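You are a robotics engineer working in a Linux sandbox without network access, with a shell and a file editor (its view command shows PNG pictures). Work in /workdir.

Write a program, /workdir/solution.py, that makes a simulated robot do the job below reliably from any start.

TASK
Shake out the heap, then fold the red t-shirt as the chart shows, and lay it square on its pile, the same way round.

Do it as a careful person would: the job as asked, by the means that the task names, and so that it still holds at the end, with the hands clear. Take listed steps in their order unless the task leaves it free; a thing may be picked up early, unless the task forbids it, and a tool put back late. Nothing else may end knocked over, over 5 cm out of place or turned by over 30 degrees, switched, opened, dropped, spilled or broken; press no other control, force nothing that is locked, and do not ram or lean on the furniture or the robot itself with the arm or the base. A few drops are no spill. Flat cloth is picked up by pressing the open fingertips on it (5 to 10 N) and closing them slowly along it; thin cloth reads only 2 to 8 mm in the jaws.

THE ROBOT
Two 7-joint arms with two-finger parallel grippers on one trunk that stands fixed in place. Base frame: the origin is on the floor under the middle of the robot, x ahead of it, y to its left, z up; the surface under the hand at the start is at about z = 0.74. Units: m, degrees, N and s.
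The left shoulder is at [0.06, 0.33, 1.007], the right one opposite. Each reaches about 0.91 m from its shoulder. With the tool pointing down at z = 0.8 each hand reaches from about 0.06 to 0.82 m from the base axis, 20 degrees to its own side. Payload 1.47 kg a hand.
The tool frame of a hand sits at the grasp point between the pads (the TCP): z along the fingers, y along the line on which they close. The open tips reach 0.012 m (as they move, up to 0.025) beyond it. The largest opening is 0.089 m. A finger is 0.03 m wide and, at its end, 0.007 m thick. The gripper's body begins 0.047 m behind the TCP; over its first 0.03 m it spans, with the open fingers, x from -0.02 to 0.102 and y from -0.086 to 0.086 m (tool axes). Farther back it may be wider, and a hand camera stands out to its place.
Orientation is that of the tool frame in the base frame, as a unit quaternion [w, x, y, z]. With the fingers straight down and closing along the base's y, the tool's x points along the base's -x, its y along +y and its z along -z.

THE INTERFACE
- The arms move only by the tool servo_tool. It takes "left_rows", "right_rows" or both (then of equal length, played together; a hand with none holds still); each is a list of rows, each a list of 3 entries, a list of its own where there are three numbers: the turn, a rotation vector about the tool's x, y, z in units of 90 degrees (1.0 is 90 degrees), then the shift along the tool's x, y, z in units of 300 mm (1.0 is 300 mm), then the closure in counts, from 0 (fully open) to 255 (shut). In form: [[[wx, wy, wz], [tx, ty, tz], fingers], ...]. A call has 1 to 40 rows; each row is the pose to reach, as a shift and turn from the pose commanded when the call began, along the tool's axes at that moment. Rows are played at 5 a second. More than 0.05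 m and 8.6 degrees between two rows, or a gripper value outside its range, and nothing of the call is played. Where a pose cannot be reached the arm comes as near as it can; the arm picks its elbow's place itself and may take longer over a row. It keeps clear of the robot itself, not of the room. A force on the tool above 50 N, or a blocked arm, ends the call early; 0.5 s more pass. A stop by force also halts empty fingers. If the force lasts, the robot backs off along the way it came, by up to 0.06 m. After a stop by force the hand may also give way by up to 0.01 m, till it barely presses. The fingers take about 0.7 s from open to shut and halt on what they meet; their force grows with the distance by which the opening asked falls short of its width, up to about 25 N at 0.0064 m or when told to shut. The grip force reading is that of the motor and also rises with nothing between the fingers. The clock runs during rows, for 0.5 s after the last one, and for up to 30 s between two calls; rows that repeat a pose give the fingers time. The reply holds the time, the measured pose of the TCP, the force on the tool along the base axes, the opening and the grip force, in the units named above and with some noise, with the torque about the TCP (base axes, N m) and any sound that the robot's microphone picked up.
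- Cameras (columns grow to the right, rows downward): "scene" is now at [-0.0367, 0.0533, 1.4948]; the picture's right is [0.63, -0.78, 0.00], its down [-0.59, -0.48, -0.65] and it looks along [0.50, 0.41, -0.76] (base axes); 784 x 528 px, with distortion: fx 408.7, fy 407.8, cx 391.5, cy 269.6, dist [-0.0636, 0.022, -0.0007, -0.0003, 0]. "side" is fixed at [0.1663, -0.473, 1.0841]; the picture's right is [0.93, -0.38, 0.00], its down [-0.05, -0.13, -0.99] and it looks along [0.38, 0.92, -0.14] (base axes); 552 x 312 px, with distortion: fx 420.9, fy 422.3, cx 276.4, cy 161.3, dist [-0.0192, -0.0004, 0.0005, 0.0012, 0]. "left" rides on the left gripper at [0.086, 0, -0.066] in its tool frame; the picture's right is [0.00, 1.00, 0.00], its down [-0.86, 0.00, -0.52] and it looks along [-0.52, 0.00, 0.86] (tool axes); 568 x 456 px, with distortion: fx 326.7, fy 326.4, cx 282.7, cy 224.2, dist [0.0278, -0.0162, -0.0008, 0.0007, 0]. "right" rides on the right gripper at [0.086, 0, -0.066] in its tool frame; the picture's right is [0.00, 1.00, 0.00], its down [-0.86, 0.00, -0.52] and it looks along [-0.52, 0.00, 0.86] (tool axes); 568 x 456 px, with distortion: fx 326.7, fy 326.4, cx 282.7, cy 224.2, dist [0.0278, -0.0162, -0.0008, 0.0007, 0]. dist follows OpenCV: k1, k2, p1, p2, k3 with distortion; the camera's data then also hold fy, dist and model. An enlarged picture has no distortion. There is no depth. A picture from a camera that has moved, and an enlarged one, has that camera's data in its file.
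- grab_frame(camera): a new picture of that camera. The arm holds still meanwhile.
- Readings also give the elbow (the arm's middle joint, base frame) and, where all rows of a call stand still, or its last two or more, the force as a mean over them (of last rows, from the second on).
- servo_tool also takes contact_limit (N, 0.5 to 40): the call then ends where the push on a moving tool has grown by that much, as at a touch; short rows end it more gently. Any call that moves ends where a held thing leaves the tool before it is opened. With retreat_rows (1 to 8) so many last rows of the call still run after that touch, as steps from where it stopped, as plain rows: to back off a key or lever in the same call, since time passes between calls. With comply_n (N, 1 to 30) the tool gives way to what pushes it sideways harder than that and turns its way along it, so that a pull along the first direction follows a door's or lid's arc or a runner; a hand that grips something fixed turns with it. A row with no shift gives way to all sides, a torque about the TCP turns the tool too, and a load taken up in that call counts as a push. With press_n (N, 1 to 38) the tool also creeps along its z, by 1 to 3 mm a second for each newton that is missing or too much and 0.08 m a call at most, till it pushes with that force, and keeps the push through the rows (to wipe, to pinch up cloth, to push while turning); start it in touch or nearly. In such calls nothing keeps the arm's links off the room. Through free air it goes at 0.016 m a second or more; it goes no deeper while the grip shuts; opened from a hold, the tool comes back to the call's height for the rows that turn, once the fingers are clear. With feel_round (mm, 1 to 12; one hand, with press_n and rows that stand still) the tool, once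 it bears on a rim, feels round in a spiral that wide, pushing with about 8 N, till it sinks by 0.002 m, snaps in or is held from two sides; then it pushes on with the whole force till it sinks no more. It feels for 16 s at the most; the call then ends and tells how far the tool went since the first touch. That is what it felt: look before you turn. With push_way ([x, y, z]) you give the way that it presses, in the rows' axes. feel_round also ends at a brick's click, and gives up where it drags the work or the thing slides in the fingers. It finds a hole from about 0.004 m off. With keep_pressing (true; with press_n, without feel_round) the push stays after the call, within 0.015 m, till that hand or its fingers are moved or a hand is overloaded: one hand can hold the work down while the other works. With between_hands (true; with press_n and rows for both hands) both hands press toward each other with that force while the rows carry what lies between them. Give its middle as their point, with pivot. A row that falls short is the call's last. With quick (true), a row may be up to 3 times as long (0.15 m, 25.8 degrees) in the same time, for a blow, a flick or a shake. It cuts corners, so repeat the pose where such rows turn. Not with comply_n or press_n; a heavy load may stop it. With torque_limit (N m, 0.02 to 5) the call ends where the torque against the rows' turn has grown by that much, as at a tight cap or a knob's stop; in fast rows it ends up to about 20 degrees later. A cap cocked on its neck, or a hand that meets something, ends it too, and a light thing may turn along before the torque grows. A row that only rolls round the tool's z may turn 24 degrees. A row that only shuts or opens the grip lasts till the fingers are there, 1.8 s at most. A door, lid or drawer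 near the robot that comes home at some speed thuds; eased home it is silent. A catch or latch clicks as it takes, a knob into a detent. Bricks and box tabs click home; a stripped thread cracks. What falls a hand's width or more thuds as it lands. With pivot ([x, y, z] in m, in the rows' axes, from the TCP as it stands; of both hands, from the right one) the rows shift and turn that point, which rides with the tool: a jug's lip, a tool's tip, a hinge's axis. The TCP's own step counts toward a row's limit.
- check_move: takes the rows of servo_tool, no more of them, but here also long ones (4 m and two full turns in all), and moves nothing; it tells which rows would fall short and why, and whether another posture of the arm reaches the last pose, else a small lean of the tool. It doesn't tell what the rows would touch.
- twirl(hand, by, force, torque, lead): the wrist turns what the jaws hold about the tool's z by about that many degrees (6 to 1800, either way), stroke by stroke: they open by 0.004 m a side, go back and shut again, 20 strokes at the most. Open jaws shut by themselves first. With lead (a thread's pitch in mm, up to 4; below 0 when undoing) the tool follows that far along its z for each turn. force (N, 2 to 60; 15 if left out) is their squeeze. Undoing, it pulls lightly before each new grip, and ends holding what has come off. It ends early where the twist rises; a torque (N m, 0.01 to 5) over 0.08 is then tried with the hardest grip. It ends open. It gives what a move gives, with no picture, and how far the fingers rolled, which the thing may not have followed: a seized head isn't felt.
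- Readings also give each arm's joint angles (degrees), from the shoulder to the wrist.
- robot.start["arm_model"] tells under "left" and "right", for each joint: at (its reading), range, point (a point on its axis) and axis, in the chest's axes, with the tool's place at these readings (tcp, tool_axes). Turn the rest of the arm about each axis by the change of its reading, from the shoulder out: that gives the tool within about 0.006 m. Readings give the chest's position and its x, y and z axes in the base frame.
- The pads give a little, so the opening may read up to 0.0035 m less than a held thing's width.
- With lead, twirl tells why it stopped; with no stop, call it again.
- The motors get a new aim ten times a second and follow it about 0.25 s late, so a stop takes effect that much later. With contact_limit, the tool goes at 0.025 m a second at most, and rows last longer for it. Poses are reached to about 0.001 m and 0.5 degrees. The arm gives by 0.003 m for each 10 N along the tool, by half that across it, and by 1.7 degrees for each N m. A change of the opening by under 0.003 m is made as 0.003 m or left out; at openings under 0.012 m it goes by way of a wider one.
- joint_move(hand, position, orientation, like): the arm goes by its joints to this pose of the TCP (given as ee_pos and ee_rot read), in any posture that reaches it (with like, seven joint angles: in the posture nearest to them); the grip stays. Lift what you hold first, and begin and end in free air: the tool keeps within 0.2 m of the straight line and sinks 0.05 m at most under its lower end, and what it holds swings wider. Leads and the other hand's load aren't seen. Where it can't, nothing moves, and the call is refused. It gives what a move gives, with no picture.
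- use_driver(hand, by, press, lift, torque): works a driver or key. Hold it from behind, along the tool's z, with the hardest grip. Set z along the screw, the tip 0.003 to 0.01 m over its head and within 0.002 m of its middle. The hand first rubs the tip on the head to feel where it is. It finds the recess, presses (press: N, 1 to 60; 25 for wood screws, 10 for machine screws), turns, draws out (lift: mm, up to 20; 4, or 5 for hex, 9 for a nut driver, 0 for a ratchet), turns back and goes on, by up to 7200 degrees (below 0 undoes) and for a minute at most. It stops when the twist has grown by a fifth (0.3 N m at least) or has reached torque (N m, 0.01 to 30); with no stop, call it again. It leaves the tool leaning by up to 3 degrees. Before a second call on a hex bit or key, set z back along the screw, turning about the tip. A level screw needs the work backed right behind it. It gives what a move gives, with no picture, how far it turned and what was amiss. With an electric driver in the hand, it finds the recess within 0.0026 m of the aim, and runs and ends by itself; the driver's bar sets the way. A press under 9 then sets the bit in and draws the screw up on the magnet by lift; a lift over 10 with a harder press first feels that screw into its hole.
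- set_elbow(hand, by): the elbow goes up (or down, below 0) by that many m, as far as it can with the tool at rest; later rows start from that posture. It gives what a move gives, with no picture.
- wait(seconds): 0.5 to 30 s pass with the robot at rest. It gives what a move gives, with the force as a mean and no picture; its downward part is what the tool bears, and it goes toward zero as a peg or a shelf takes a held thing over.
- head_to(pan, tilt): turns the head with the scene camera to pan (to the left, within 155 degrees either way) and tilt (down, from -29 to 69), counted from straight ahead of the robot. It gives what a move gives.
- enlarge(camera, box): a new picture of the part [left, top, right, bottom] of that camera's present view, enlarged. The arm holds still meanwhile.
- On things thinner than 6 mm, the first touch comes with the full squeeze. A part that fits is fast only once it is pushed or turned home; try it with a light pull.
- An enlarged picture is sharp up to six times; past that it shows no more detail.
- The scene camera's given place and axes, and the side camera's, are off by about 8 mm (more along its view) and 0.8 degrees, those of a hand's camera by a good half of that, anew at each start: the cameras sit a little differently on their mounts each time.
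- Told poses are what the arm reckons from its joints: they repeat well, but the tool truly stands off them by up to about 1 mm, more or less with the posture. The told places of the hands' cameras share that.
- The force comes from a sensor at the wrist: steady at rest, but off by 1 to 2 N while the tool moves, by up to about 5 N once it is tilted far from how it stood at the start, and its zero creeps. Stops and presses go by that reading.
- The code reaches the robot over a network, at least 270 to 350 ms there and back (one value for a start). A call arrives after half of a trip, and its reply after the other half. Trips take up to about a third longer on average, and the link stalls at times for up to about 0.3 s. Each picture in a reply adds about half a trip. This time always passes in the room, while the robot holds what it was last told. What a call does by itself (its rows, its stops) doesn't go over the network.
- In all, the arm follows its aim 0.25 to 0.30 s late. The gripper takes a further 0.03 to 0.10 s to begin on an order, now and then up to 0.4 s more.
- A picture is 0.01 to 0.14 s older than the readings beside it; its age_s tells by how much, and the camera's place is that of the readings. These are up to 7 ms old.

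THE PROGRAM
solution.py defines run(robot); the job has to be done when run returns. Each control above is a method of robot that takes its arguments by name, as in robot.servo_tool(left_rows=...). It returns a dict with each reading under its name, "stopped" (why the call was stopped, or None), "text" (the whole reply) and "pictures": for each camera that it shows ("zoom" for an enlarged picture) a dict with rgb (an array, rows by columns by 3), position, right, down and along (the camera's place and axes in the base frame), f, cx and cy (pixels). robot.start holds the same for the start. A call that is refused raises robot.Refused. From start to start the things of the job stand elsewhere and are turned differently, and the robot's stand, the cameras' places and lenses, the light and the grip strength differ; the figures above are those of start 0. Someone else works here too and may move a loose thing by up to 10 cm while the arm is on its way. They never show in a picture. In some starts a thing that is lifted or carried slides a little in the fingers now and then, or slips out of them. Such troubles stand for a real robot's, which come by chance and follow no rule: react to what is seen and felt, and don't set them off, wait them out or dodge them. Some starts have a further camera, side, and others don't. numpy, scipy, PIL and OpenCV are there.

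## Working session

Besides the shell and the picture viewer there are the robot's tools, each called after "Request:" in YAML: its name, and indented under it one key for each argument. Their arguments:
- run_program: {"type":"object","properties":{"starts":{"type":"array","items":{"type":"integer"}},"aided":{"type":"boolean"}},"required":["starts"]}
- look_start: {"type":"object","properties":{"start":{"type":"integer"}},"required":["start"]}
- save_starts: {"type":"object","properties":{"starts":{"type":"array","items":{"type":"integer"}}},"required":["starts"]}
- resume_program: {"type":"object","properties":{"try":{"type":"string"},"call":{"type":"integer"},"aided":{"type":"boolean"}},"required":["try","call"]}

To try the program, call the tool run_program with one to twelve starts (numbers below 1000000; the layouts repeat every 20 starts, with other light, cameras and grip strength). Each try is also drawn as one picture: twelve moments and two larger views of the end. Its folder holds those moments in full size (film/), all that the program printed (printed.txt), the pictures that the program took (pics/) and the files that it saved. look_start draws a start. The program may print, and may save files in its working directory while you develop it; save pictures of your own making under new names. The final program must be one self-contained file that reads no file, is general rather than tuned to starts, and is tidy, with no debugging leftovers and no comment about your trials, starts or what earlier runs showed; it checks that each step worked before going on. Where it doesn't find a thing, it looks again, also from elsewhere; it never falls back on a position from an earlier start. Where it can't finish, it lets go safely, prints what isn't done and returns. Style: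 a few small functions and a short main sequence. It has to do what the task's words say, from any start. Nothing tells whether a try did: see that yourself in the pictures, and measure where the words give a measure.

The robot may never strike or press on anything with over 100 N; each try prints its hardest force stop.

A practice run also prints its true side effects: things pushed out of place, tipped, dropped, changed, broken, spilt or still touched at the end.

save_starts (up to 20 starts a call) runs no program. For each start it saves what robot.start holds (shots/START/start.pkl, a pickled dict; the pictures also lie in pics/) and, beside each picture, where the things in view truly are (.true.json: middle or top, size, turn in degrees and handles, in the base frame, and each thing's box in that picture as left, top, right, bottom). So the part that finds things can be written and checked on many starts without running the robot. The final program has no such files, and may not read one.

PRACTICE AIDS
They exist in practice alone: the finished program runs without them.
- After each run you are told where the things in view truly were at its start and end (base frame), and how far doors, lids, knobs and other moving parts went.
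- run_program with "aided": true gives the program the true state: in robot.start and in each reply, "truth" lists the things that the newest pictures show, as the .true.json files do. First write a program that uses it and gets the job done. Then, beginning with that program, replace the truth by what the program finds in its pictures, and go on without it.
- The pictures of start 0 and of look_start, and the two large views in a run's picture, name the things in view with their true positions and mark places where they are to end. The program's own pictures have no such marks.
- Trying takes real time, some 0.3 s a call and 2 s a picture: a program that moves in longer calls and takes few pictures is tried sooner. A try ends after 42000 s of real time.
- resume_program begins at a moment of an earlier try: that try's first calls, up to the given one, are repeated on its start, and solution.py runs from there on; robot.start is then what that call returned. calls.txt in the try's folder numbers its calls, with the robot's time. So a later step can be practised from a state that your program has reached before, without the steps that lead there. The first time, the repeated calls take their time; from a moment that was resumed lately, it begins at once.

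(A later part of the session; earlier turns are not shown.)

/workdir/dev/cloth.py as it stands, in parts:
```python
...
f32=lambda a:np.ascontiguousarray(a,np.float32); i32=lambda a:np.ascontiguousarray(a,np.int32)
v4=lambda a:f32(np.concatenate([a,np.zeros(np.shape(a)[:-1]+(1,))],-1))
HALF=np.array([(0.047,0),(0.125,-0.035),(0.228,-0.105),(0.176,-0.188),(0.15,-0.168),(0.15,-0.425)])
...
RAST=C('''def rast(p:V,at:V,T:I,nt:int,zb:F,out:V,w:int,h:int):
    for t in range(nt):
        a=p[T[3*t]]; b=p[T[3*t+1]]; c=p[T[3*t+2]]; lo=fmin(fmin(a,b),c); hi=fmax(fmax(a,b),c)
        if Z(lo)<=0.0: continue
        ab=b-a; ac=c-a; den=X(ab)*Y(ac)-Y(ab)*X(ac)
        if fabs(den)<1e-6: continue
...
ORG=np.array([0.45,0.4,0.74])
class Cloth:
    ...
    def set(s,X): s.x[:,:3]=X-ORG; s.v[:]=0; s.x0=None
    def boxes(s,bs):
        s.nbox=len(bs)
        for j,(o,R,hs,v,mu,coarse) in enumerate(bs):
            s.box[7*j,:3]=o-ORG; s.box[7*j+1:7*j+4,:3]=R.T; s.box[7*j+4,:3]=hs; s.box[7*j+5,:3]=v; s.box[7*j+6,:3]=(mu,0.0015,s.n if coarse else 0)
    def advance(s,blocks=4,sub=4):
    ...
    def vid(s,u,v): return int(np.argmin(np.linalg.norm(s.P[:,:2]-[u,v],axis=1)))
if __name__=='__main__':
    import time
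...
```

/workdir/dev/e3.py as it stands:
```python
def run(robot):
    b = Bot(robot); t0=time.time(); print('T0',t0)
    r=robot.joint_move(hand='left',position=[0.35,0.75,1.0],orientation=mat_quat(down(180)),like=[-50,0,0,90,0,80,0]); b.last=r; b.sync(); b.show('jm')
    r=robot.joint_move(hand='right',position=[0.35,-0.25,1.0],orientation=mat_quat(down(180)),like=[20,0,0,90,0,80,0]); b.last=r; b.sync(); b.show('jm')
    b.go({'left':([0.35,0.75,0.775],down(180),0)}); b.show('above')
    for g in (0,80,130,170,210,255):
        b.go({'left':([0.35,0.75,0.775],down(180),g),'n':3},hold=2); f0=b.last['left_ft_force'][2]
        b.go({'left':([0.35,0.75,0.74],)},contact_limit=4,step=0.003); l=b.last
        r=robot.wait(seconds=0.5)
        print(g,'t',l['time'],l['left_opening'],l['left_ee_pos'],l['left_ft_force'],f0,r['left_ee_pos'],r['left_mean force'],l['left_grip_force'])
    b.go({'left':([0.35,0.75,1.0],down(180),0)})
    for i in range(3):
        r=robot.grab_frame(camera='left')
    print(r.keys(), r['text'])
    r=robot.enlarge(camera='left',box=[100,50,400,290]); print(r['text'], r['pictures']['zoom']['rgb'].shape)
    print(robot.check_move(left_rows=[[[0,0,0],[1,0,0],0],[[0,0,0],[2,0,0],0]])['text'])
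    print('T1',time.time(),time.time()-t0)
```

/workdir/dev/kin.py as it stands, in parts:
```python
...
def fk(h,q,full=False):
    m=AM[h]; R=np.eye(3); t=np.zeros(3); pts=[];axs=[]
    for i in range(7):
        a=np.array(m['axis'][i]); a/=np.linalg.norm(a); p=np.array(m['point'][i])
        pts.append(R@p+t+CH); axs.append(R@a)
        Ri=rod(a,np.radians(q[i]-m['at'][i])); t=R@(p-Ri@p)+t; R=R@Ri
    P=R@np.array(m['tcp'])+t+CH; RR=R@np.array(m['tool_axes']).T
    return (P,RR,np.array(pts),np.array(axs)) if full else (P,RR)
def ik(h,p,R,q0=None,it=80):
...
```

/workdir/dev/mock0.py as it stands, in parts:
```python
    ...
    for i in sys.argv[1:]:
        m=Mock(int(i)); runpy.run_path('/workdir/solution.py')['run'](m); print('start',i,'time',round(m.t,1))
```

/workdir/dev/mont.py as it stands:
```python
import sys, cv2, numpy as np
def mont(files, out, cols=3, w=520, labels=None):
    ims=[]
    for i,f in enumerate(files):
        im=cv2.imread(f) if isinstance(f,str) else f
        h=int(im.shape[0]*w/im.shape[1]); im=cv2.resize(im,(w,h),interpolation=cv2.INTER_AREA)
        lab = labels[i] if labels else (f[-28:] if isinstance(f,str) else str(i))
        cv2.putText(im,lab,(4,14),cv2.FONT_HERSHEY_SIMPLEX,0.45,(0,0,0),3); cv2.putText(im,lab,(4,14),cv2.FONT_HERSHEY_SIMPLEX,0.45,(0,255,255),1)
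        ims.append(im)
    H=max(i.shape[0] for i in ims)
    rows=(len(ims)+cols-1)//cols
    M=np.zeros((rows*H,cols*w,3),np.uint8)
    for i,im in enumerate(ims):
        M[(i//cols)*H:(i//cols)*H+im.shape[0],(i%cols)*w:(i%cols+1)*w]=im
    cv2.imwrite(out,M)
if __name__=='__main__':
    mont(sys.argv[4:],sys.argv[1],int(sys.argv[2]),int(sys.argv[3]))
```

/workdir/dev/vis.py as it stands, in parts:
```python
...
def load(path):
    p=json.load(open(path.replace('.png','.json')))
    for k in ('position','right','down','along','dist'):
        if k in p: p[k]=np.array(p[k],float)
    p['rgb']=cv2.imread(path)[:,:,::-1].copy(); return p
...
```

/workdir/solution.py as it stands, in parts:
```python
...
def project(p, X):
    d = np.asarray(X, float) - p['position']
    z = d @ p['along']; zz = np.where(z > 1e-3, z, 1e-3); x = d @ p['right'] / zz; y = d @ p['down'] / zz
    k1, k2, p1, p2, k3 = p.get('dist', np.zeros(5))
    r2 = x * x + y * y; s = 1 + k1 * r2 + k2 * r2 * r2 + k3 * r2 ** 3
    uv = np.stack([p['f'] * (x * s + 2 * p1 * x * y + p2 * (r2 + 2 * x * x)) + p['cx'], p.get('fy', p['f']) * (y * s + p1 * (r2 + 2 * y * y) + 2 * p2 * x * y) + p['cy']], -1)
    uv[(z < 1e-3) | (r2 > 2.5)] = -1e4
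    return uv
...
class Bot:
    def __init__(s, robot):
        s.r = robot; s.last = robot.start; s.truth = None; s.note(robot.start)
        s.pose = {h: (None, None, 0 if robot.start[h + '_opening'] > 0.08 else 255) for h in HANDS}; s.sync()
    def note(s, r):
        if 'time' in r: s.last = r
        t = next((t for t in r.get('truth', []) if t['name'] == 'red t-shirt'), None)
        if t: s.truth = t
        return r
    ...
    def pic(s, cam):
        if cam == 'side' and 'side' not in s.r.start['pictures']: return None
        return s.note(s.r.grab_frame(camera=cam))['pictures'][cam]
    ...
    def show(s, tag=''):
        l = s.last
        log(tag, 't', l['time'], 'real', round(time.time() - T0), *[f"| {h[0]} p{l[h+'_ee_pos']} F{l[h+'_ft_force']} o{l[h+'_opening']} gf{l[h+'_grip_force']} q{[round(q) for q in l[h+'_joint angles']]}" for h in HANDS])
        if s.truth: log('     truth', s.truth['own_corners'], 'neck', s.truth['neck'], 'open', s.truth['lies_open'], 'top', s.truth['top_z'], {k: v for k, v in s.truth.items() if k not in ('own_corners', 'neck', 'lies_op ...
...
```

View /workdir/dev/m1.png

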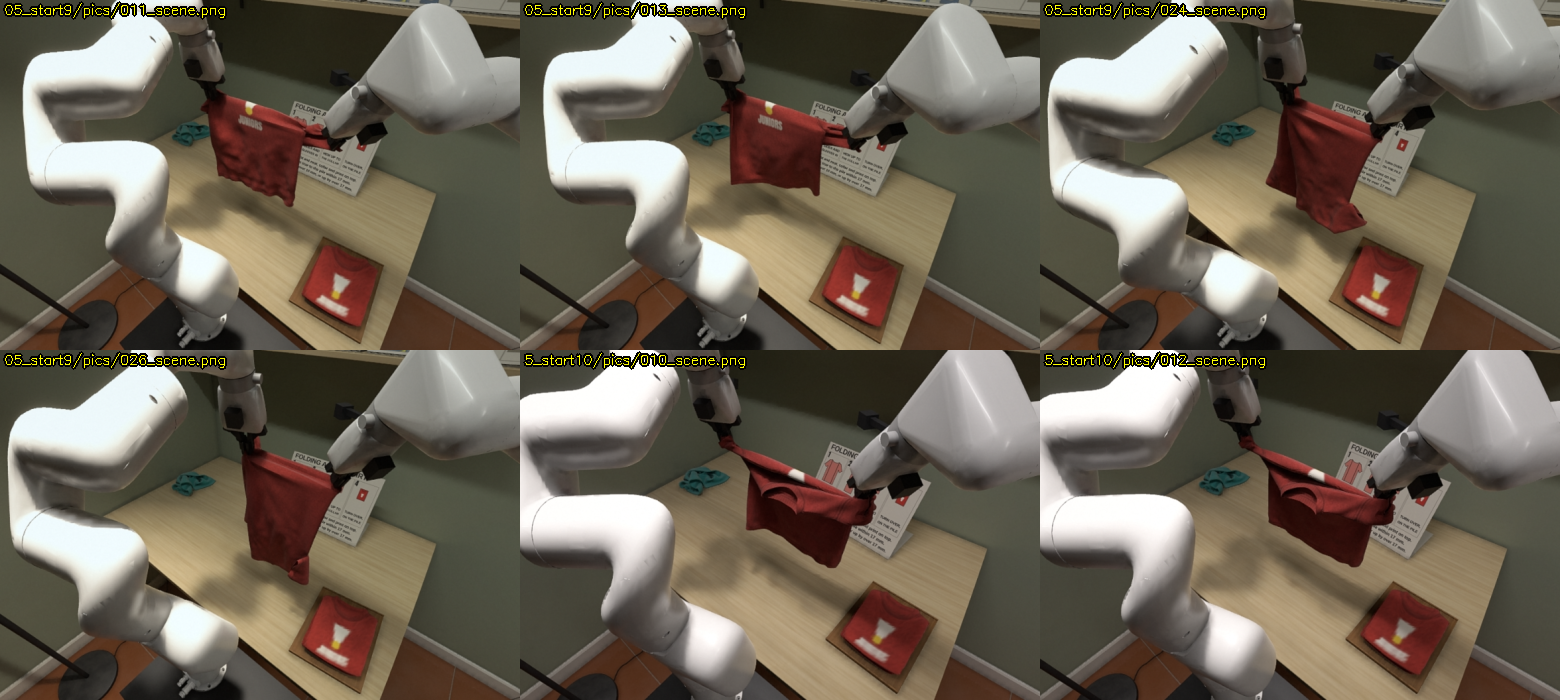

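```bash
cd /workdir; cat > dev/mock.py <<'E'
"""Stand-in robot + cloth + cameras for development."""
import sys, os, pickle, json, runpy, time, numpy as np, cv2
sys.path.insert(0,'/workdir/dev')
from kin import *
from cloth import *
from scipy.spatial.transform import Slerp
H=('left','right')
GS=[0,80,130,170,210,255]
ext=lambda g:float(np.interp(g,GS,[0.0122,0.0208,0.0237,0.0249,0.0253,0.0245])); opn=lambda g:float(np.interp(g,GS,[0.089,0.061,0.0435,0.0296,0.0155,0]))
g_of=lambda o:float(np.interp(-o,[-0.089,-0.061,-0.0435,-0.0296,-0.0155,0],GS))
def rz(a): return Rot.from_euler('z',a,degrees=True).as_matrix()
def texture():
    t=np.zeros((2,450,480,3),np.uint8); t[:]=(178,52,46); px=lambda p:np.int32(np.round(np.array(p)*[1000,-1000]+[240,10]))
    for k in (0,1):
        cv2.line(t[k],px((-.15,-.407)),px((.15,-.407)),(150,40,38),2); cv2.ellipse(t[k],px((0,0)),(62,55 if k==0 else 30),0,0,180,(150,40,38),2)
    cv2.fillPoly(t[0],[px([(-.023,-.085),(.023,-.085),(.01,-.137),(-.01,-.137)])],(225,210,195)); cv2.circle(t[0],px((0,-.147)),11,(205,165,50),-1)
    cv2.putText(t[0],'JUNIORS',px((-.042,-.192)),0,0.66,(220,195,180),3); return t
TEX=texture()
BOXT=i32([[0,1,3],[0,3,2],[4,5,7],[4,7,6],[0,1,5],[0,5,4],[2,3,7],[2,7,6],[0,2,6],[0,6,4],[1,3,7],[1,7,5]]); BOXV=np.array([[x,y,z] for z in(-1,1) for y in(-1,1) for x in(-1,1)],float)
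def heap(c,seed):
    rng=np.random.default_rng(seed); X=c.P*[1,1,c.h*0.55]+[0,0.2,0.003]
    if seed%2: X=X*[-1,1,-1]+[0,0,0.006]
    c.set(X+ORG); c.boxes([])
    k=np.linalg.norm(c.P[:,:2]-[rng.uniform(-.02,.02),rng.uniform(-.2,-.16)],axis=1)<0.012; c.w[k]=0
    for v,n in (([0,0,0.3],80),([0.02,0.01,-0.25],62)):
        c.kv[k,:3]=v
        for _ in range(n): c.advance()
    c.w[:]=1; c.kv[:]=0
    for _ in range(100): c.advance()
    X=c.X-ORG; X[:,:2]-=X[:,:2].mean(0); d=X[c.vid(*HALF[2])]-X[c.vid(-HALF[2,0],HALF[2,1])]
    return X@rz(120-np.degrees(np.arctan2(d[1],d[0]))).T
class Refused(Exception): pass
class Mock:
    Refused=Refused
    def __init__(s,i,seed=0,turn=None,state=None,slip=0,**kw):
        s.rng=np.random.default_rng(i*100+seed); s.start=pickle.load(open(f'/workdir/shots/{i%20}/start.pkl','rb')); s.pics0=s.start['pictures']; s.slip=slip
        s.things=json.load(open(f'/workdir/shots/{i%20}/pics/000_scene.true.json'))['things']
        s.pile=[t for t in s.things if t['name'].startswith(('folded','shirt board'))]
        s.c=Cloth(**{**dict(bend=0.012),**kw}); s.t=0; s.n=0; s.head=s.start['head pan, tilt']; s.head0=list(s.head); s.film=[]; s.maxf=0; s.calm=0; s.busy=0
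        if state is None:
            f=f'/workdir/dev/heap{seed}.npy'
            if not os.path.exists(f): np.save(f,heap(s.c,seed))
            if turn is None: turn=0
            state=np.load(f)@rz(turn).T+[0.44,0.43,0.74]
        s.c.set(state)
        s.q={h:np.array(s.start[h+'_joint angles']) for h in H}; s.cmd={h:fk(h,s.q[h]) for h in H}; s.cur={h:[np.r_[s.cmd[h][0],s.cmd[h][1].ravel()]]*2 for h in H}
        s.g={h:0. for h in H}; s.gc={h:0. for h in H}; s.held={h:None for h in H}; s.under={h:None for h in H}; s.gmax={h:255 for h in H}; s.fb={}
        s.cerr={k:(s.rng.normal(0,0.0025,3),Rot.from_rotvec(s.rng.normal(0,0.0045,3)).as_matrix()) for k in('left','right','scene','side')}
        s.pb=[(np.array(t['centre'])*[1,1,0]+[0,0,np.mean(t['foot_top_z'])],rz(t['yaw']),np.r_[t['size'][:2],np.ptp(t['foot_top_z'])]/2,np.zeros(3),0.6,True) for t in s.pile]
        s.start.update(s.reply()); s.start['pictures']={k:s.render(k) for k in s.pics0}
    def pose(s,h):
        a=s.cur[h][1]; U,_,V=np.linalg.svd(a[3:].reshape(3,3)); return a[:3].copy(),U@V
    def fingers(s,h):
        p,R=s.pose(h); o=opn(s.g[h]); L=ext(s.g[h])
        return [(p+R@[0,k*(o/2+0.0035),L-0.025],R,np.array([0.014,0.0035,0.025])) for k in(-1,1)]
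    def ground(s,p):
        z=0.74
        for o,R,hs,*_ in s.pb:
            if np.all(np.abs((p-o)@R)[:2]<hs[:2]): z=max(z,o[2]+hs[2])
        return z
    def low(s,h):
        pts=np.concatenate([o+(BOXV[4:]*hs)@R.T for o,R,hs in s.fingers(h)]); return min(p[2]-s.ground(p) for p in pts)
    def layers(s,ids):
        if not len(ids): return 0
        from scipy.sparse.csgraph import connected_components
        P=s.c.P[ids]*[1,1,0.1]; return connected_components(np.linalg.norm(P[:,None]-P,axis=2)<0.02)[0]
    def tick(s,aim):
        c=s.c; dt=0.01; s.t+=dt; X=None; bs=list(s.pb); c.kv[:]=0; near=False; c.lift=None
        for h in H:
            a,b=s.cur[h]; a=a+(np.r_[aim[h][0],aim[h][1].ravel()]-a)*0.1; b=b+(a-b)*0.1; s.cur[h]=[a,b]
            if X is None: X=c.X
            if s.held[h] is None and np.abs(X-b[:3]).max(1).min()>0.09:
                s.g[h]+=np.clip(s.gc[h]-s.g[h],-3.6,3.6); s.fb[h]=None
                if b[2]<0.83: s.maxf=max(s.maxf,-s.low(h)*3300)
                continue
            near=True; p,R=s.pose(h); g0=s.g[h]; s.g[h]=min(g0+np.clip(s.gc[h]-g0,-3.6,3.6),s.gmax[h]); g=s.g[h]; fb=s.fingers(h); old=s.fb.get(h) or fb; s.fb[h]=fb
            if p[2]<0.83: s.maxf=max(s.maxf,-s.low(h)*3300)
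            L=(X-p)@R; o=opn(g); e=ext(g)
            if g>g0 and s.held[h] is None:
                if s.under[h] is None:
                    s.under[h]=[]
                    for k in(-1,1):
                        m=(np.abs(L[:,0])<0.019)&(np.abs(L[:,1]*k-o/2-0.0035)<0.0075)&(L[:,2]>e-0.004)&(L[:,2]<e+0.03); ids=np.nonzero(m)[0]
                        tipz=(p+R@[0,k*(o/2+0.0035),e])[2]
                        ids=ids[X[ids,2]>tipz-0.012] if len(ids) and X[ids,2].max()>tipz-0.0035 else ids[:0]
                        s.under[h].append((k,ids,X[ids]-(p+R@[0,k*o/2,e])))
                for k,ids,rel in s.under[h]:
                    c.w[ids]=0; c.kv[ids,:2]=((p+R@[0,k*o/2,e]+rel-X[ids])/dt*0.5)[:,:2]
                mid=np.nonzero((np.abs(L[:,0])<0.019)&(np.abs(L[:,1])<o/2)&(L[:,2]>e-0.04)&(L[:,2]<e+0.012))[0]; c.v[mid,2]+=0.14*(L[mid,2]>e-0.008)
                ins=mid[L[mid,2]<e+0.002]; n=s.layers(ins)
                if o<=max(0.006,n*0.0038) and len(ins):
                    for k,ids,rel in s.under[h]: c.w[ids]=1
                    s.under[h]=None; s.held[h]=(ins,L[ins]); s.gmax[h]=g; s.thick=getattr(s,'thick',{}); s.thick[h]=max(0.0033,n*0.002)
            if s.under[h] is not None and (g<g0 or g>=254 or s.low(h)>0.03):
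                for k,ids,rel in s.under[h]: c.w[ids]=1
                s.under[h]=None
            if s.held[h] is not None:
                ids,rel=s.held[h]
                if g<s.gmax[h]-8 or s.rng.random()<s.slip*dt: c.w[ids]=1; s.held[h]=None; s.gmax[h]=255
                else: c.w[ids]=0; c.kv[ids,:3]=(p+rel@R.T-X[ids])/dt
            for (o1,R1,hs),(o0,_,_) in zip(fb,old): bs.append((o0,R1,hs,(o1-o0)/dt,0.5,False))
        if near or s.calm<30:
            c.boxes(bs); c.advance(); s.busy+=dt; s.calm=s.calm+1 if np.percentile(np.abs(c.v[::7]).max(1),98)<0.012 else 0
        if s.filming and round(s.t*100)%50==0 and (near or s.calm<30): s.film.append(s.view())
    filming=False
    def idle(s,t):
        for _ in range(int(t*100)): s.tick(s.cmd)
    def truth(s):
        c=s.c; X=c.X; r=lambda p:np.round(p,3).tolist()
        return [dict(name='red t-shirt',centre=r(X.mean(0)),top_z=r(X[:,2].max()),lies_open=0,neck=r(X[c.vid(0,-.014)]),own_corners=[r(X[c.vid(u*k,v)]) for u,v in(HALF[5],HALF[2]) for k in(-1,1)])]+s.pile
    def reply(s,stopped=None):
        r={'time':round(s.t,1),'stopped':stopped,'text':'','pictures':{},'head pan, tilt':s.head}; T=np.zeros(3)
        if all(s.held[h] is not None for h in H):
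            a,b=[s.held[h][0] for h in H]; X=s.c.X; ex=(np.linalg.norm(X[a][:,None]-X[b],axis=2)-np.linalg.norm(s.c.P[a][:,None,:2]-s.c.P[b][:,:2],axis=2)).max()
            d=X[a].mean(0)-X[b].mean(0); T=d/np.linalg.norm(d)*max(0,ex)*350
        for h in H:
            P,R=s.pose(h); q=Rot.from_matrix(R).as_quat(); f=T*(1 if h=='right' else -1)+[0,0,max(0,0.003-s.low(h))*2000]+s.rng.normal(0,0.4,3)
            r.update({h+'_ee_pos':P.round(4).tolist(),h+'_ee_rot':[q[3],q[0],q[1],q[2]],h+'_joint angles':s.q[h].round(1).tolist(),h+'_ft_force':f.round(1).tolist(),h+'_mean force':f.round(1).tolist(),
                      h+'_opening':round(s.thick[h] if s.held[h] is not None else opn(s.g[h]),4),h+'_grip_force':20.0*(s.g[h]>200)})
        r['truth']=s.truth(); return r
    def rows(s,h,rows,quick):
        k=3 if quick else 1; p0,R0=s.cmd[h]; out=[(p0,R0,s.gc[h])]; q=s.q[h]; bad=None
        if not 1<=len(rows)<=40: raise Refused('rows')
        for i,(w,t,g) in enumerate(rows):
            p=p0+R0@np.array(t)*0.3; R=R0@Rot.from_rotvec(np.array(w)*np.pi/2).as_matrix()
            if k<9 and quick is not None and (np.linalg.norm(p-out[-1][0])>0.05*k or np.degrees(Rot.from_matrix(out[-1][1].T@R).magnitude())>8.6*k or not 0<=g<=255): raise Refused(f'row {i} too long')
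            q2,e=ik(h,p,R,q,40); out.append((p,R,g))
            if e>0.003 and not bad: bad=f'{h} hand would fall short: row {i+1} by {e:.3f} at {p.round(3)} q {q2.round()}'
            if np.abs(q2-q).max()>45 and quick is not None: print('  MOCK joint jump',h,round(s.t,1),q.round(),q2.round())
            q=q2
        return out,q,bad
    def check_move(s,**kw):
        s.idle(0.35); bad=[s.rows(h,kw[h+'_rows'],None)[2] for h in H if kw.get(h+'_rows')]
        return {'text':'; '.join(b for b in bad if b) or 'All rows can be reached','stopped':None}
    def servo_tool(s,quick=False,contact_limit=None,press_n=None,**kw):
        tr={}; s.n+=1
        for h in H:
            if kw.get(h+'_rows'):
                tr[h],s.q[h],bad=s.rows(h,kw[h+'_rows'],quick)
                if bad: print('  MOCK',round(s.t,1),bad)
        s.idle(0.18); had={h:s.held[h] is not None for h in H}; stop=None; aim=dict(s.cmd)
        for i in range(len(next(iter(tr.values())))-1):
            n=20
            if contact_limit: n=max(20,int(max(np.linalg.norm(t[i+1][0]-t[i][0]) for t in tr.values())/0.025*100))
            if all(np.allclose(t[i][0],t[i+1][0],atol=1e-5) for t in tr.values()): n=max(n,int(max(abs(t[i+1][2]-s.g[h])*(s.held[h] is None or t[i+1][2]<s.g[h]) for h,t in tr.items())/3.6))
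            for k in range(1,n+1):
                for h,t in tr.items():
                    a,b=t[i],t[i+1]; aim[h]=(a[0]+(b[0]-a[0])*k/n,a[1]+(b[1]-a[1])*k/n); s.gc[h]=a[2]+(b[2]-a[2])*k/n
                s.tick(aim)
                if contact_limit and any(s.low(h)<0.003+0.0015*s.stack(h)-contact_limit/2000 for h in tr): stop='contact'; break
                if any(had[h] and s.held[h] is None and s.gc[h]>250 for h in H): stop='the held thing left the tool'; break
            if stop: break
        for h,t in tr.items(): s.cmd[h]=s.pose(h) if stop else t[-1][:2]
        s.idle(0.5); r=s.reply(stop); s.idle(0.18); return r
    def stack(s,h):
        p,R=s.pose(h); L=(s.c.X-p)@R; return max(0,s.layers(np.nonzero((np.abs(L[:,0])<0.019)&(np.abs(L[:,1])<opn(s.g[h])/2+0.01)&(np.abs(L[:,2])<0.06))[0])-2)
    def joint_move(s,hand,position,orientation,like=None):
        o=orientation; R=Rot.from_quat([o[1],o[2],o[3],o[0]]).as_matrix(); q,e=ik(hand,np.array(position),R,like if like is not None else s.q[hand],300)
        if e>0.002: raise Refused('joint_move short')
        s.q[hand]=q; s.cmd[hand]=(np.array(position),R); s.cur[hand]=[np.r_[position,R.ravel()]]*2; s.t+=3; s.idle(0.8); return s.reply()
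    def head_to(s,pan,tilt): s.head=[pan,tilt]; s.idle(1.3); return s.reply()
    def wait(s,seconds): s.idle(seconds+0.35); return s.reply()
    def camera(s,k):
        p={a:b for a,b in s.pics0[k].items() if a!='rgb'}; p['dist']=np.zeros(5); p['fy']=p['f']
        if k in H:
            P,R=s.pose(k); p.update(position=P+R@[0.086,0,-0.066],right=R@[0,1,0],down=R@[-0.8555,0,-0.5179],along=R@[-0.5179,0,0.8555])
        if k=='scene':
            R=Rot.from_euler('ZY',s.head,degrees=True).as_matrix(); p.update(along=R[:,0],right=-R[:,1],down=-R[:,2])
        return p,s.pics0[k]['rgb'].shape[:2]
    def draw(s,o,A,f,cx,cy,hh,ww,hide=None):
        zb=np.zeros((hh,ww),'f'); out=np.zeros((hh,ww,4),'f')
        def put(V,T,at):
            d=(V-o)@A; z=np.where(d[:,2]>0.01,1/np.maximum(d[:,2],0.01),-1); RAST(v4(np.c_[f*d[:,0]*z+cx,f*d[:,1]*z+cy,z]),f32(at),i32(T),len(T),zb,out,ww,hh)
        c=s.c; X=c.X; N=np.cross(X[c.T[:,1]]-X[c.T[:,0]],X[c.T[:,2]]-X[c.T[:,0]]); N/=np.linalg.norm(N,axis=1)[:,None]+1e-12
        at=np.zeros((len(c.T),3,4)); at[...,:2]=c.P[c.T][...,:2]; at[...,2]=(0.55+0.45*np.abs(N@[-0.3,-0.1,0.95]))[:,None]; at[...,3]=1+c.side[:,None]; put(X,c.T,at)
        for j,(b,R,hs,*_) in enumerate(s.pb):
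            at=np.zeros((12,3,4)); at[...,:2]=(BOXV*hs)[BOXT][...,:2]-[0,hs[1]]; at[...,2]=np.r_[1,1,1,1,[0.6]*8][:,None]; at[...,3]=1 if hs[0]<0.1 else 3; put(b+(BOXV*hs)@R.T,BOXT,at)
        for h in H:
            P,R=s.pose(h)
            for b,R,hs in s.fingers(h)+([(P+R@[0,0,-0.13],R,np.array([0.03,0.05,0.085]))] if h!=hide else []): put(b+(BOXV*hs)@R.T,BOXT,np.tile([0,0,1,4.],(12,3,1)))
        u,v=np.meshgrid(np.arange(ww),np.arange(hh)); d=np.stack([(u-cx)/f,(v-cy)/f,np.ones((hh,ww))],-1)@A.T; G=o+d*((0.74-o[2])/np.minimum(d[...,2:],-1e-3))
        im=np.where(((G[...,0]>0.19)&(G[...,0]<1)&(G[...,1]>-0.1)&(G[...,1]<1.2))[...,None],np.array([205,172,122.])*(1+0.03*np.sin(G[...,:1]*700+np.sin(G[...,1:2]*40)*3)),[150,88,52.])
        k=np.round(out[...,3]).astype(int); m=(k==1)|(k==2)
        im[m]=TEX[k[m]-1,np.clip((10-out[...,1][m]*1000).astype(int),0,449),np.clip((out[...,0][m]*1000+240).astype(int),0,479)]*out[...,2][m][:,None]; im[k==3]=(150,105,60); im[k==4]=(25,22,20)
        D=np.where(k>0,(o+d/np.maximum(zb,1e-3)[...,None])[...,2],0.74).astype('f'); D[k==4]=0.74
        im*=np.clip(1-45*(cv2.GaussianBlur(D,(0,0),2.5)-D),0.55,1.04)[...,None]
        return np.clip(cv2.GaussianBlur(im,(0,0),0.6)+s.rng.normal(0,1.5,im.shape),0,255).astype(np.uint8)
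    def render(s,k):
        p,(hh,ww)=s.camera(k); dp,dR=s.cerr[k]; A=np.stack([p['right'],p['down'],p['along']],1)
        p['rgb']=s.draw(p['position']+A@dp,A@dR,p['f'],p['cx'],p['cy'],hh,ww,k); return p
    def view(s,o=(-0.15,-0.1,1.25),t=(0.44,0.38,0.85),f=330,hh=240,ww=300):
        a=np.array(t)-o; a/=np.linalg.norm(a); r=np.cross(a,[0,0,1]); r/=np.linalg.norm(r)
        im=s.draw(np.array(o),np.stack([r,np.cross(a,r),a],1),f,ww/2,hh/2,hh,ww)[:,:,::-1].copy(); cv2.putText(im,'%.1f'%s.t,(2,12),0,0.4,(255,255,255),1); return im
    def above(s,xy=(0.45,0.45),span=0.66,n=330):
        return s.draw(np.array([*xy,5.74]),np.array([[0,-1,0],[-1,0,0],[0,0,-1.]]),n/span*5,n/2,n/2,n,n)[:,:,::-1].copy()
    def grab_frame(s,camera):
        p=s.render(camera); s.idle(0.45); s.n+=1
        if camera=='left': s.shots.append(s.above((0.45,0.38),0.8,320)); np.save(f'state{len(s.shots):02d}.npy',s.c.X)
        cv2.imwrite(f'{s.n:03d}_{camera}.png',p['rgb'][:,:,::-1]); return {'pictures':{camera:p},'truth':s.truth(),'stopped':None,'text':''}
    shots=None
    def score(s):
        t=max(s.pile,key=lambda t:t['centre'][2]); R=rz(t['yaw']); L=(s.c.X-t['centre'])@R; lo,hi=L.min(0),L.max(0); nk=L[s.c.vid(0,-.014)]; pr=s.c.vid(0,-0.12)
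        return dict(edges_mm=np.round(np.r_[-lo[:2],hi[:2]]*1000-[94.5,114.5]*2).tolist(),top=round(float(s.c.X[:,2].max()),3),neck=nk[:2].round(3).tolist(),chest_z=round(float(s.c.X[pr,2]),3),maxf=round(s.maxf),t=round(s.t),busy=round(s.busy))
def trial(i,seed=0,turn=0,prog='/workdir/solution.py',film=False,**kw):
    from mont import mont
    d=f'/tmp/m/{i}_{seed}_{turn}'; os.system(f'rm -rf {d}'); os.makedirs(d); os.chdir(d); m=Mock(i,seed,turn,**kw); m.shots=[]; m.filming=film; t=time.time()
    try: runpy.run_path(prog)['run'](m)
    finally:
        m.shots.append(m.above((0.45,0.38),0.8,320)); mont(m.shots,d+'/all.png',6,260); np.save('end.npy',m.c.X)
        if film: mont(m.film,d+'/film.png',8,200,['']*len(m.film))
        print('trial',i,seed,turn,m.score(),'real',round(time.time()-t))
    return m
if __name__=='__main__':
    for a in sys.argv[1:]: trial(*map(int,a.split(',')),film=bool(os.environ.get('FILM')))
E
cat > /tmp/t1.py <<'E'
import sys; sys.path.insert(0,'/workdir/dev')
from mock import *
from mont import mont
ims=[]
for sd in range(6):
    m=Mock(0,sd); ims.append(m.above((0.44,0.43),0.4,260)); print(m.truth()[0])
ims+= [m.start['pictures'][k]['rgb'][:,:,::-1] for k in ('scene','left','right','side')]+[m.view()]
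mont(ims,'/workdir/dev/m1.png',6,260)
E
time python3 /tmp/t1.py
```

```text
{'name': 'red t-shirt', 'centre': [0.44, 0.43, 0.764], 'top_z': 0.829, 'lies_open': 0, 'neck': [0.41, 0.399, 0.741], 'own_corners': [[0.548, 0.328, 0.744], [0.382, 0.528, 0.741], [0.47, 0.379, 0.741], [0.418, 0.47, 0.745]]}
{'name': 'red t-shirt', 'centre': [0.44, 0.43, 0.761], 'top_z': 0.823, 'lies_open': 0, 'neck': [0.476, 0.449, 0.751], 'own_corners': [[0.483, 0.303, 0.741], [0.326, 0.541, 0.741], [0.51, 0.359, 0.741], [0.407, 0.538, 0.744]]}
{'name': 'red t-shirt', 'centre': [0.44, 0.43, 0.763], 'top_z': 0.825, 'lies_open': 0, 'neck': [0.43, 0.408, 0.741], 'own_corners': [[0.537, 0.337, 0.741], [0.399, 0.539, 0.758], [0.485, 0.372, 0.741], [0.424, 0.478, 0.742]]}
{'name': 'red t-shirt', 'centre': [0.44, 0.43, 0.761], 'top_z': 0.818, 'lies_open': 0, 'neck': [0.47, 0.447, 0.741], 'own_corners': [[0.459, 0.316, 0.741], [0.389, 0.556, 0.749], [0.481, 0.375, 0.741], [0.409, 0.501, 0.741]]}
{'name': 'red t-shirt', 'centre': [0.44, 0.43, 0.763], 'top_z': 0.816, 'lies_open': 0, 'neck': [0.404, 0.417, 0.751], 'own_corners': [[0.512, 0.299, 0.741], [0.426, 0.55, 0.741], [0.477, 0.367, 0.742], [0.429, 0.45, 0.742]]}
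{'name': 'red t-shirt', 'centre': [0.44, 0.43, 0.763], 'top_z': 0.826, 'lies_open': 0, 'neck': [0.505, 0.451, 0.759], 'own_corners': [[0.48, 0.298, 0.741], [0.341, 0.539, 0.741], [0.471, 0.38, 0.741], [0.413, 0.481, 0.741]]}
real	0m21.860s
user	0m21.217s
sys	0m0.482s
```

View /workdir/dev/m1.png

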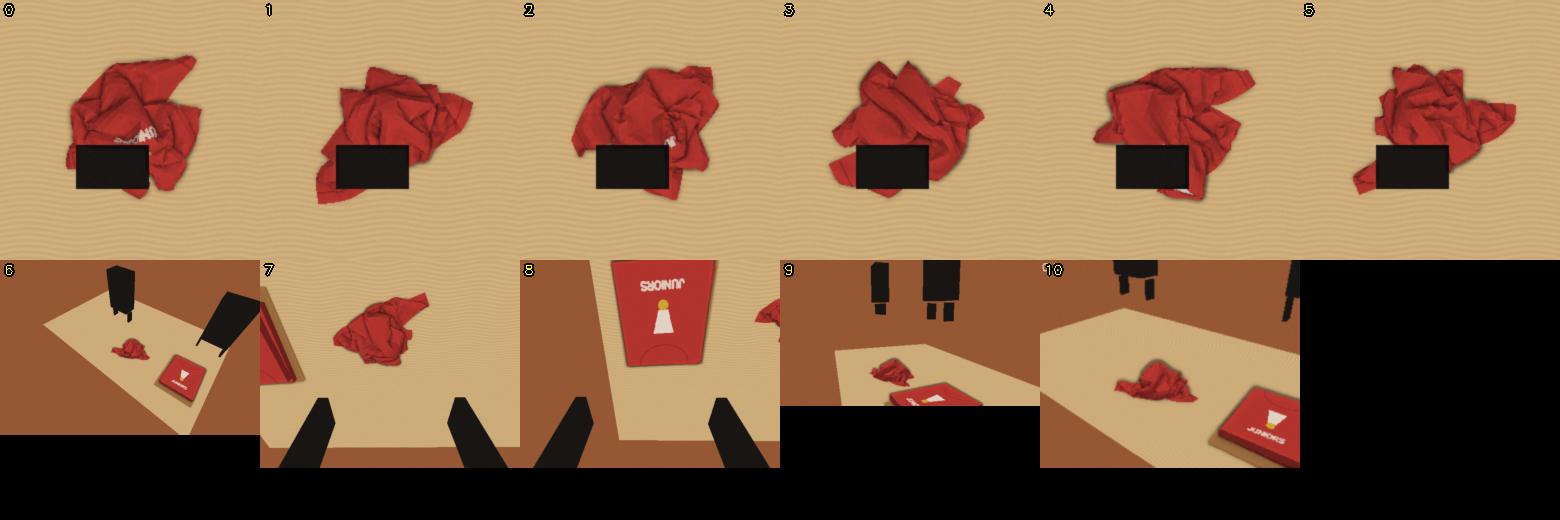

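```bash
cd /workdir; rm dev/heap*.npy; sed -i 's/rng.uniform(-.2,-.16)/rng.uniform(-.145,-.1)/; s/(\[0,0,0.3\],80),(\[0.02,0.01,-0.25\],62)/([0,0,0.3],110),([0.0,0.0,-0.25],90)/; s/dict(bend=0.012)/dict(bend=0.02)/' dev/mock.py
cat > /tmp/t1.py <<'E'
import sys; sys.path.insert(0,'/workdir/dev')
from mock import *
from mont import mont
ims=[]
for sd in range(12):
    m=Mock(0,sd); m.cur['left'][1][1]=2; ims.append(m.above((0.44,0.43),0.4,260)); print(sd,m.truth()[0]['top_z'],m.truth()[0]['own_corners'])
mont(ims,'/workdir/dev/m1.png',6,220)
E
time python3 /tmp/t1.py
```

```text
0 0.798 [[0.436, 0.366, 0.742], [0.388, 0.451, 0.741], [0.413, 0.378, 0.741], [0.391, 0.417, 0.741]]
1 0.79 [[0.505, 0.31, 0.741], [0.344, 0.531, 0.741], [0.522, 0.415, 0.741], [0.434, 0.567, 0.741]]
2 0.794 [[0.465, 0.301, 0.741], [0.372, 0.512, 0.741], [0.435, 0.34, 0.741], [0.357, 0.476, 0.741]]
3 0.788 [[0.485, 0.342, 0.741], [0.358, 0.59, 0.749], [0.545, 0.405, 0.741], [0.482, 0.514, 0.741]]
4 0.794 [[0.519, 0.413, 0.741], [0.301, 0.423, 0.742], [0.457, 0.35, 0.741], [0.413, 0.427, 0.741]]
5 0.807 [[0.55, 0.355, 0.741], [0.345, 0.523, 0.741], [0.537, 0.424, 0.751], [0.448, 0.578, 0.741]]
6 0.782 [[0.401, 0.323, 0.741], [0.424, 0.552, 0.741], [0.384, 0.371, 0.741], [0.291, 0.531, 0.741]]
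7 0.786 [[0.496, 0.313, 0.741], [0.361, 0.548, 0.741], [0.564, 0.417, 0.741], [0.476, 0.569, 0.741]]
8 0.785 [[0.549, 0.362, 0.741], [0.316, 0.513, 0.741], [0.437, 0.287, 0.741], [0.373, 0.398, 0.741]]
9 0.789 [[0.509, 0.398, 0.741], [0.362, 0.55, 0.741], [0.523, 0.38, 0.741], [0.429, 0.543, 0.741]]
10 0.801 [[0.532, 0.441, 0.743], [0.407, 0.342, 0.741], [0.465, 0.325, 0.741], [0.418, 0.407, 0.741]]
11 0.79 [[0.491, 0.297, 0.741], [0.438, 0.493, 0.741], [0.523, 0.416, 0.741], [0.45, 0.542, 0.745]]
real	0m48.851s
user	0m48.297s
sys	0m0.533s
```

View /workdir/dev/m1.png

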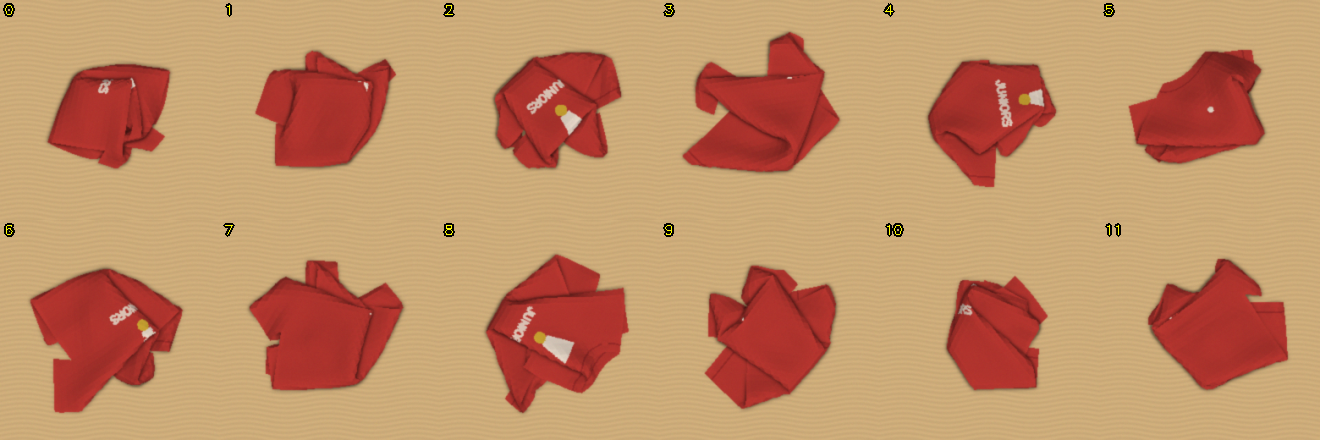

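```bash
cd /workdir; rm dev/heap*.npy; python3 - <<'E'
s=open('dev/mock.py').read()
s=s.replace("dict(bend=0.02)","dict(bend=0.015)")
a=s.index("def heap("); b=s.index("class Refused")
s=s[:a]+'''def heap(c,seed):
    rng=np.random.default_rng(seed); X=c.P*[1,1,c.h*0.55]+[0,0.17,0.003]; like=seed<100
    if seed%2 and not like: X=X*[-1,1,-1]+[0,0,0.006]
    c.set(X@rz(-60).T+ORG); c.boxes([]); pt=[rng.uniform(-.015,.015),rng.uniform(-.19,-.16)] if like else [rng.uniform(-.1,.1),rng.uniform(-.3,-.1)]
    k=np.linalg.norm(c.P[:,:2]-pt,axis=1)<0.012; c.w[k]=0; c.kv[k,2]=0.3
    for _ in range(65 if like else 110): c.advance()
    c.kv[k,2]=-0.1 if like else -0.25
    if like:
        for uv,to in (((-.15,-.425),(-.05,-.01)),((.15,-.425),(-.02,.03)),((-.215,-.12),(0.06,-.1)),((.215,-.12),(-.06,.1))):
            j=c.vid(*uv); d=np.r_[np.array(to)+rng.normal(0,0.005,2),0.002]-c.x[j,:3]; c.w[j]=0; c.kv[j,:3]=d/0.9
    for _ in range(90): c.advance()
    c.w[:]=1; c.kv[:]=0
    for _ in range(100): c.advance()
    X=c.X-ORG; X[:,:2]-=X[:,:2].mean(0); return X
'''+s[b:]
open('dev/mock.py','w').write(s)
E
sed -i 's/range(12)/(0,1,2,3,100,101)/' /tmp/t1.py; python3 /tmp/t1.py; cp dev/m1.png /tmp/a.png; python3 dev/mock.py 9,0,0 2>&1 | tail; cut -c1-200 /tmp/m/9_0_0/log.txt | grep truth; python3 dev/mont.py dev/m1.png 1 1320 /tmp/a.png /tmp/m/9_0_0/all.png
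```

```text
0 0.808 [[0.387, 0.431, 0.741], [0.419, 0.436, 0.744], [0.469, 0.364, 0.753], [0.416, 0.485, 0.741]]
1 0.812 [[0.395, 0.409, 0.741], [0.434, 0.443, 0.741], [0.478, 0.401, 0.743], [0.454, 0.439, 0.741]]
2 0.822 [[0.39, 0.406, 0.741], [0.442, 0.442, 0.741], [0.46, 0.408, 0.747], [0.45, 0.444, 0.741]]
3 0.806 [[0.383, 0.417, 0.743], [0.419, 0.425, 0.741], [0.472, 0.356, 0.746], [0.421, 0.472, 0.754]]
100 0.8 [[0.417, 0.44, 0.741], [0.434, 0.346, 0.741], [0.431, 0.537, 0.741], [0.454, 0.399, 0.755]]
101 0.81 [[0.379, 0.414, 0.741], [0.407, 0.49, 0.741], [0.431, 0.4, 0.741], [0.445, 0.521, 0.741]]
trial 9 0 0 {'edges_mm': [271.0, 19.0, -399.0, -188.0], 'top': 0.781, 'neck': [-0.335, -0.091], 'chest_z': 0.741, 'maxf': 33, 't': 49, 'busy': 43} real 241
     truth [[0.386, 0.433, 0.741], [0.417, 0.433, 0.744], [0.467, 0.364, 0.752], [0.417, 0.483, 0.741]] neck [0.448, 0.442, 0.746] open 0 top 0.807 {}
     truth [[0.386, 0.434, 0.741], [0.415, 0.433, 0.741], [0.472, 0.362, 0.741], [0.416, 0.478, 0.741]] neck [0.45, 0.441, 0.741] open 0 top 0.792 {}
     truth [[0.385, 0.433, 0.741], [0.409, 0.43, 0.741], [0.471, 0.364, 0.742], [0.416, 0.478, 0.741]] neck [0.457, 0.446, 0.747] open 0 top 0.789 {}
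     truth [[0.393, 0.555, 1.134], [0.388, 0.29, 1.149], [0.43, 0.188, 1.192], [0.418, 0.603, 1.192]] neck [0.438, 0.329, 1.202] open 0 top 1.229 {}
     truth [[0.414, 0.53, 1.097], [0.419, 0.286, 1.165], [0.43, 0.187, 1.192], [0.418, 0.601, 1.189]] neck [0.443, 0.319, 1.209] open 0 top 1.23 {}
     truth [[0.357, 0.602, 0.744], [0.289, 0.364, 0.741], [0.292, 0.268, 0.755], [0.281, 0.684, 0.754]] neck [0.299, 0.408, 0.764] open 0 top 0.785 {}
     truth [[0.228, 0.2, 0.742], [0.204, 0.159, 0.741], [0.26, 0.189, 0.759], [0.215, 0.165, 0.752]] neck [0.234, 0.204, 0.742] open 0 top 0.778 {}
     truth [[0.224, 0.203, 0.742], [0.213, 0.157, 0.741], [0.242, 0.198, 0.755], [0.204, 0.16, 0.741]] neck [0.224, 0.19, 0.741] open 0 top 0.782 {}
     truth [[0.223, 0.205, 0.742], [0.213, 0.158, 0.742], [0.239, 0.197, 0.759], [0.208, 0.164, 0.742]] neck [0.221, 0.19, 0.744] open 0 top 0.787 {}
     truth [[0.404, 0.471, 1.222], [0.412, 0.209, 1.224], [0.414, 0.48, 1.242], [0.407, 0.217, 1.226]] neck [0.416, 0.462, 1.226] open 0 top 1.268 {}
     truth [[0.405, 0.472, 1.223], [0.412, 0.209, 1.225], [0.414, 0.48, 1.243], [0.408, 0.217, 1.227]] neck [0.416, 0.463, 1.227] open 0 top 1.269 {}
     truth [[0.236, 0.6, 0.753], [0.24, 0.335, 0.754], [0.246, 0.612, 0.771], [0.234, 0.342, 0.754]] neck [0.25, 0.594, 0.756] open 0 top 0.794 {}
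     truth [[0.245, 0.356, 0.761], [0.235, 0.39, 0.754], [0.276, 0.394, 0.754], [0.253, 0.367, 0.753]] neck [0.26, 0.388, 0.76] open 0 top 0.781 {}
```

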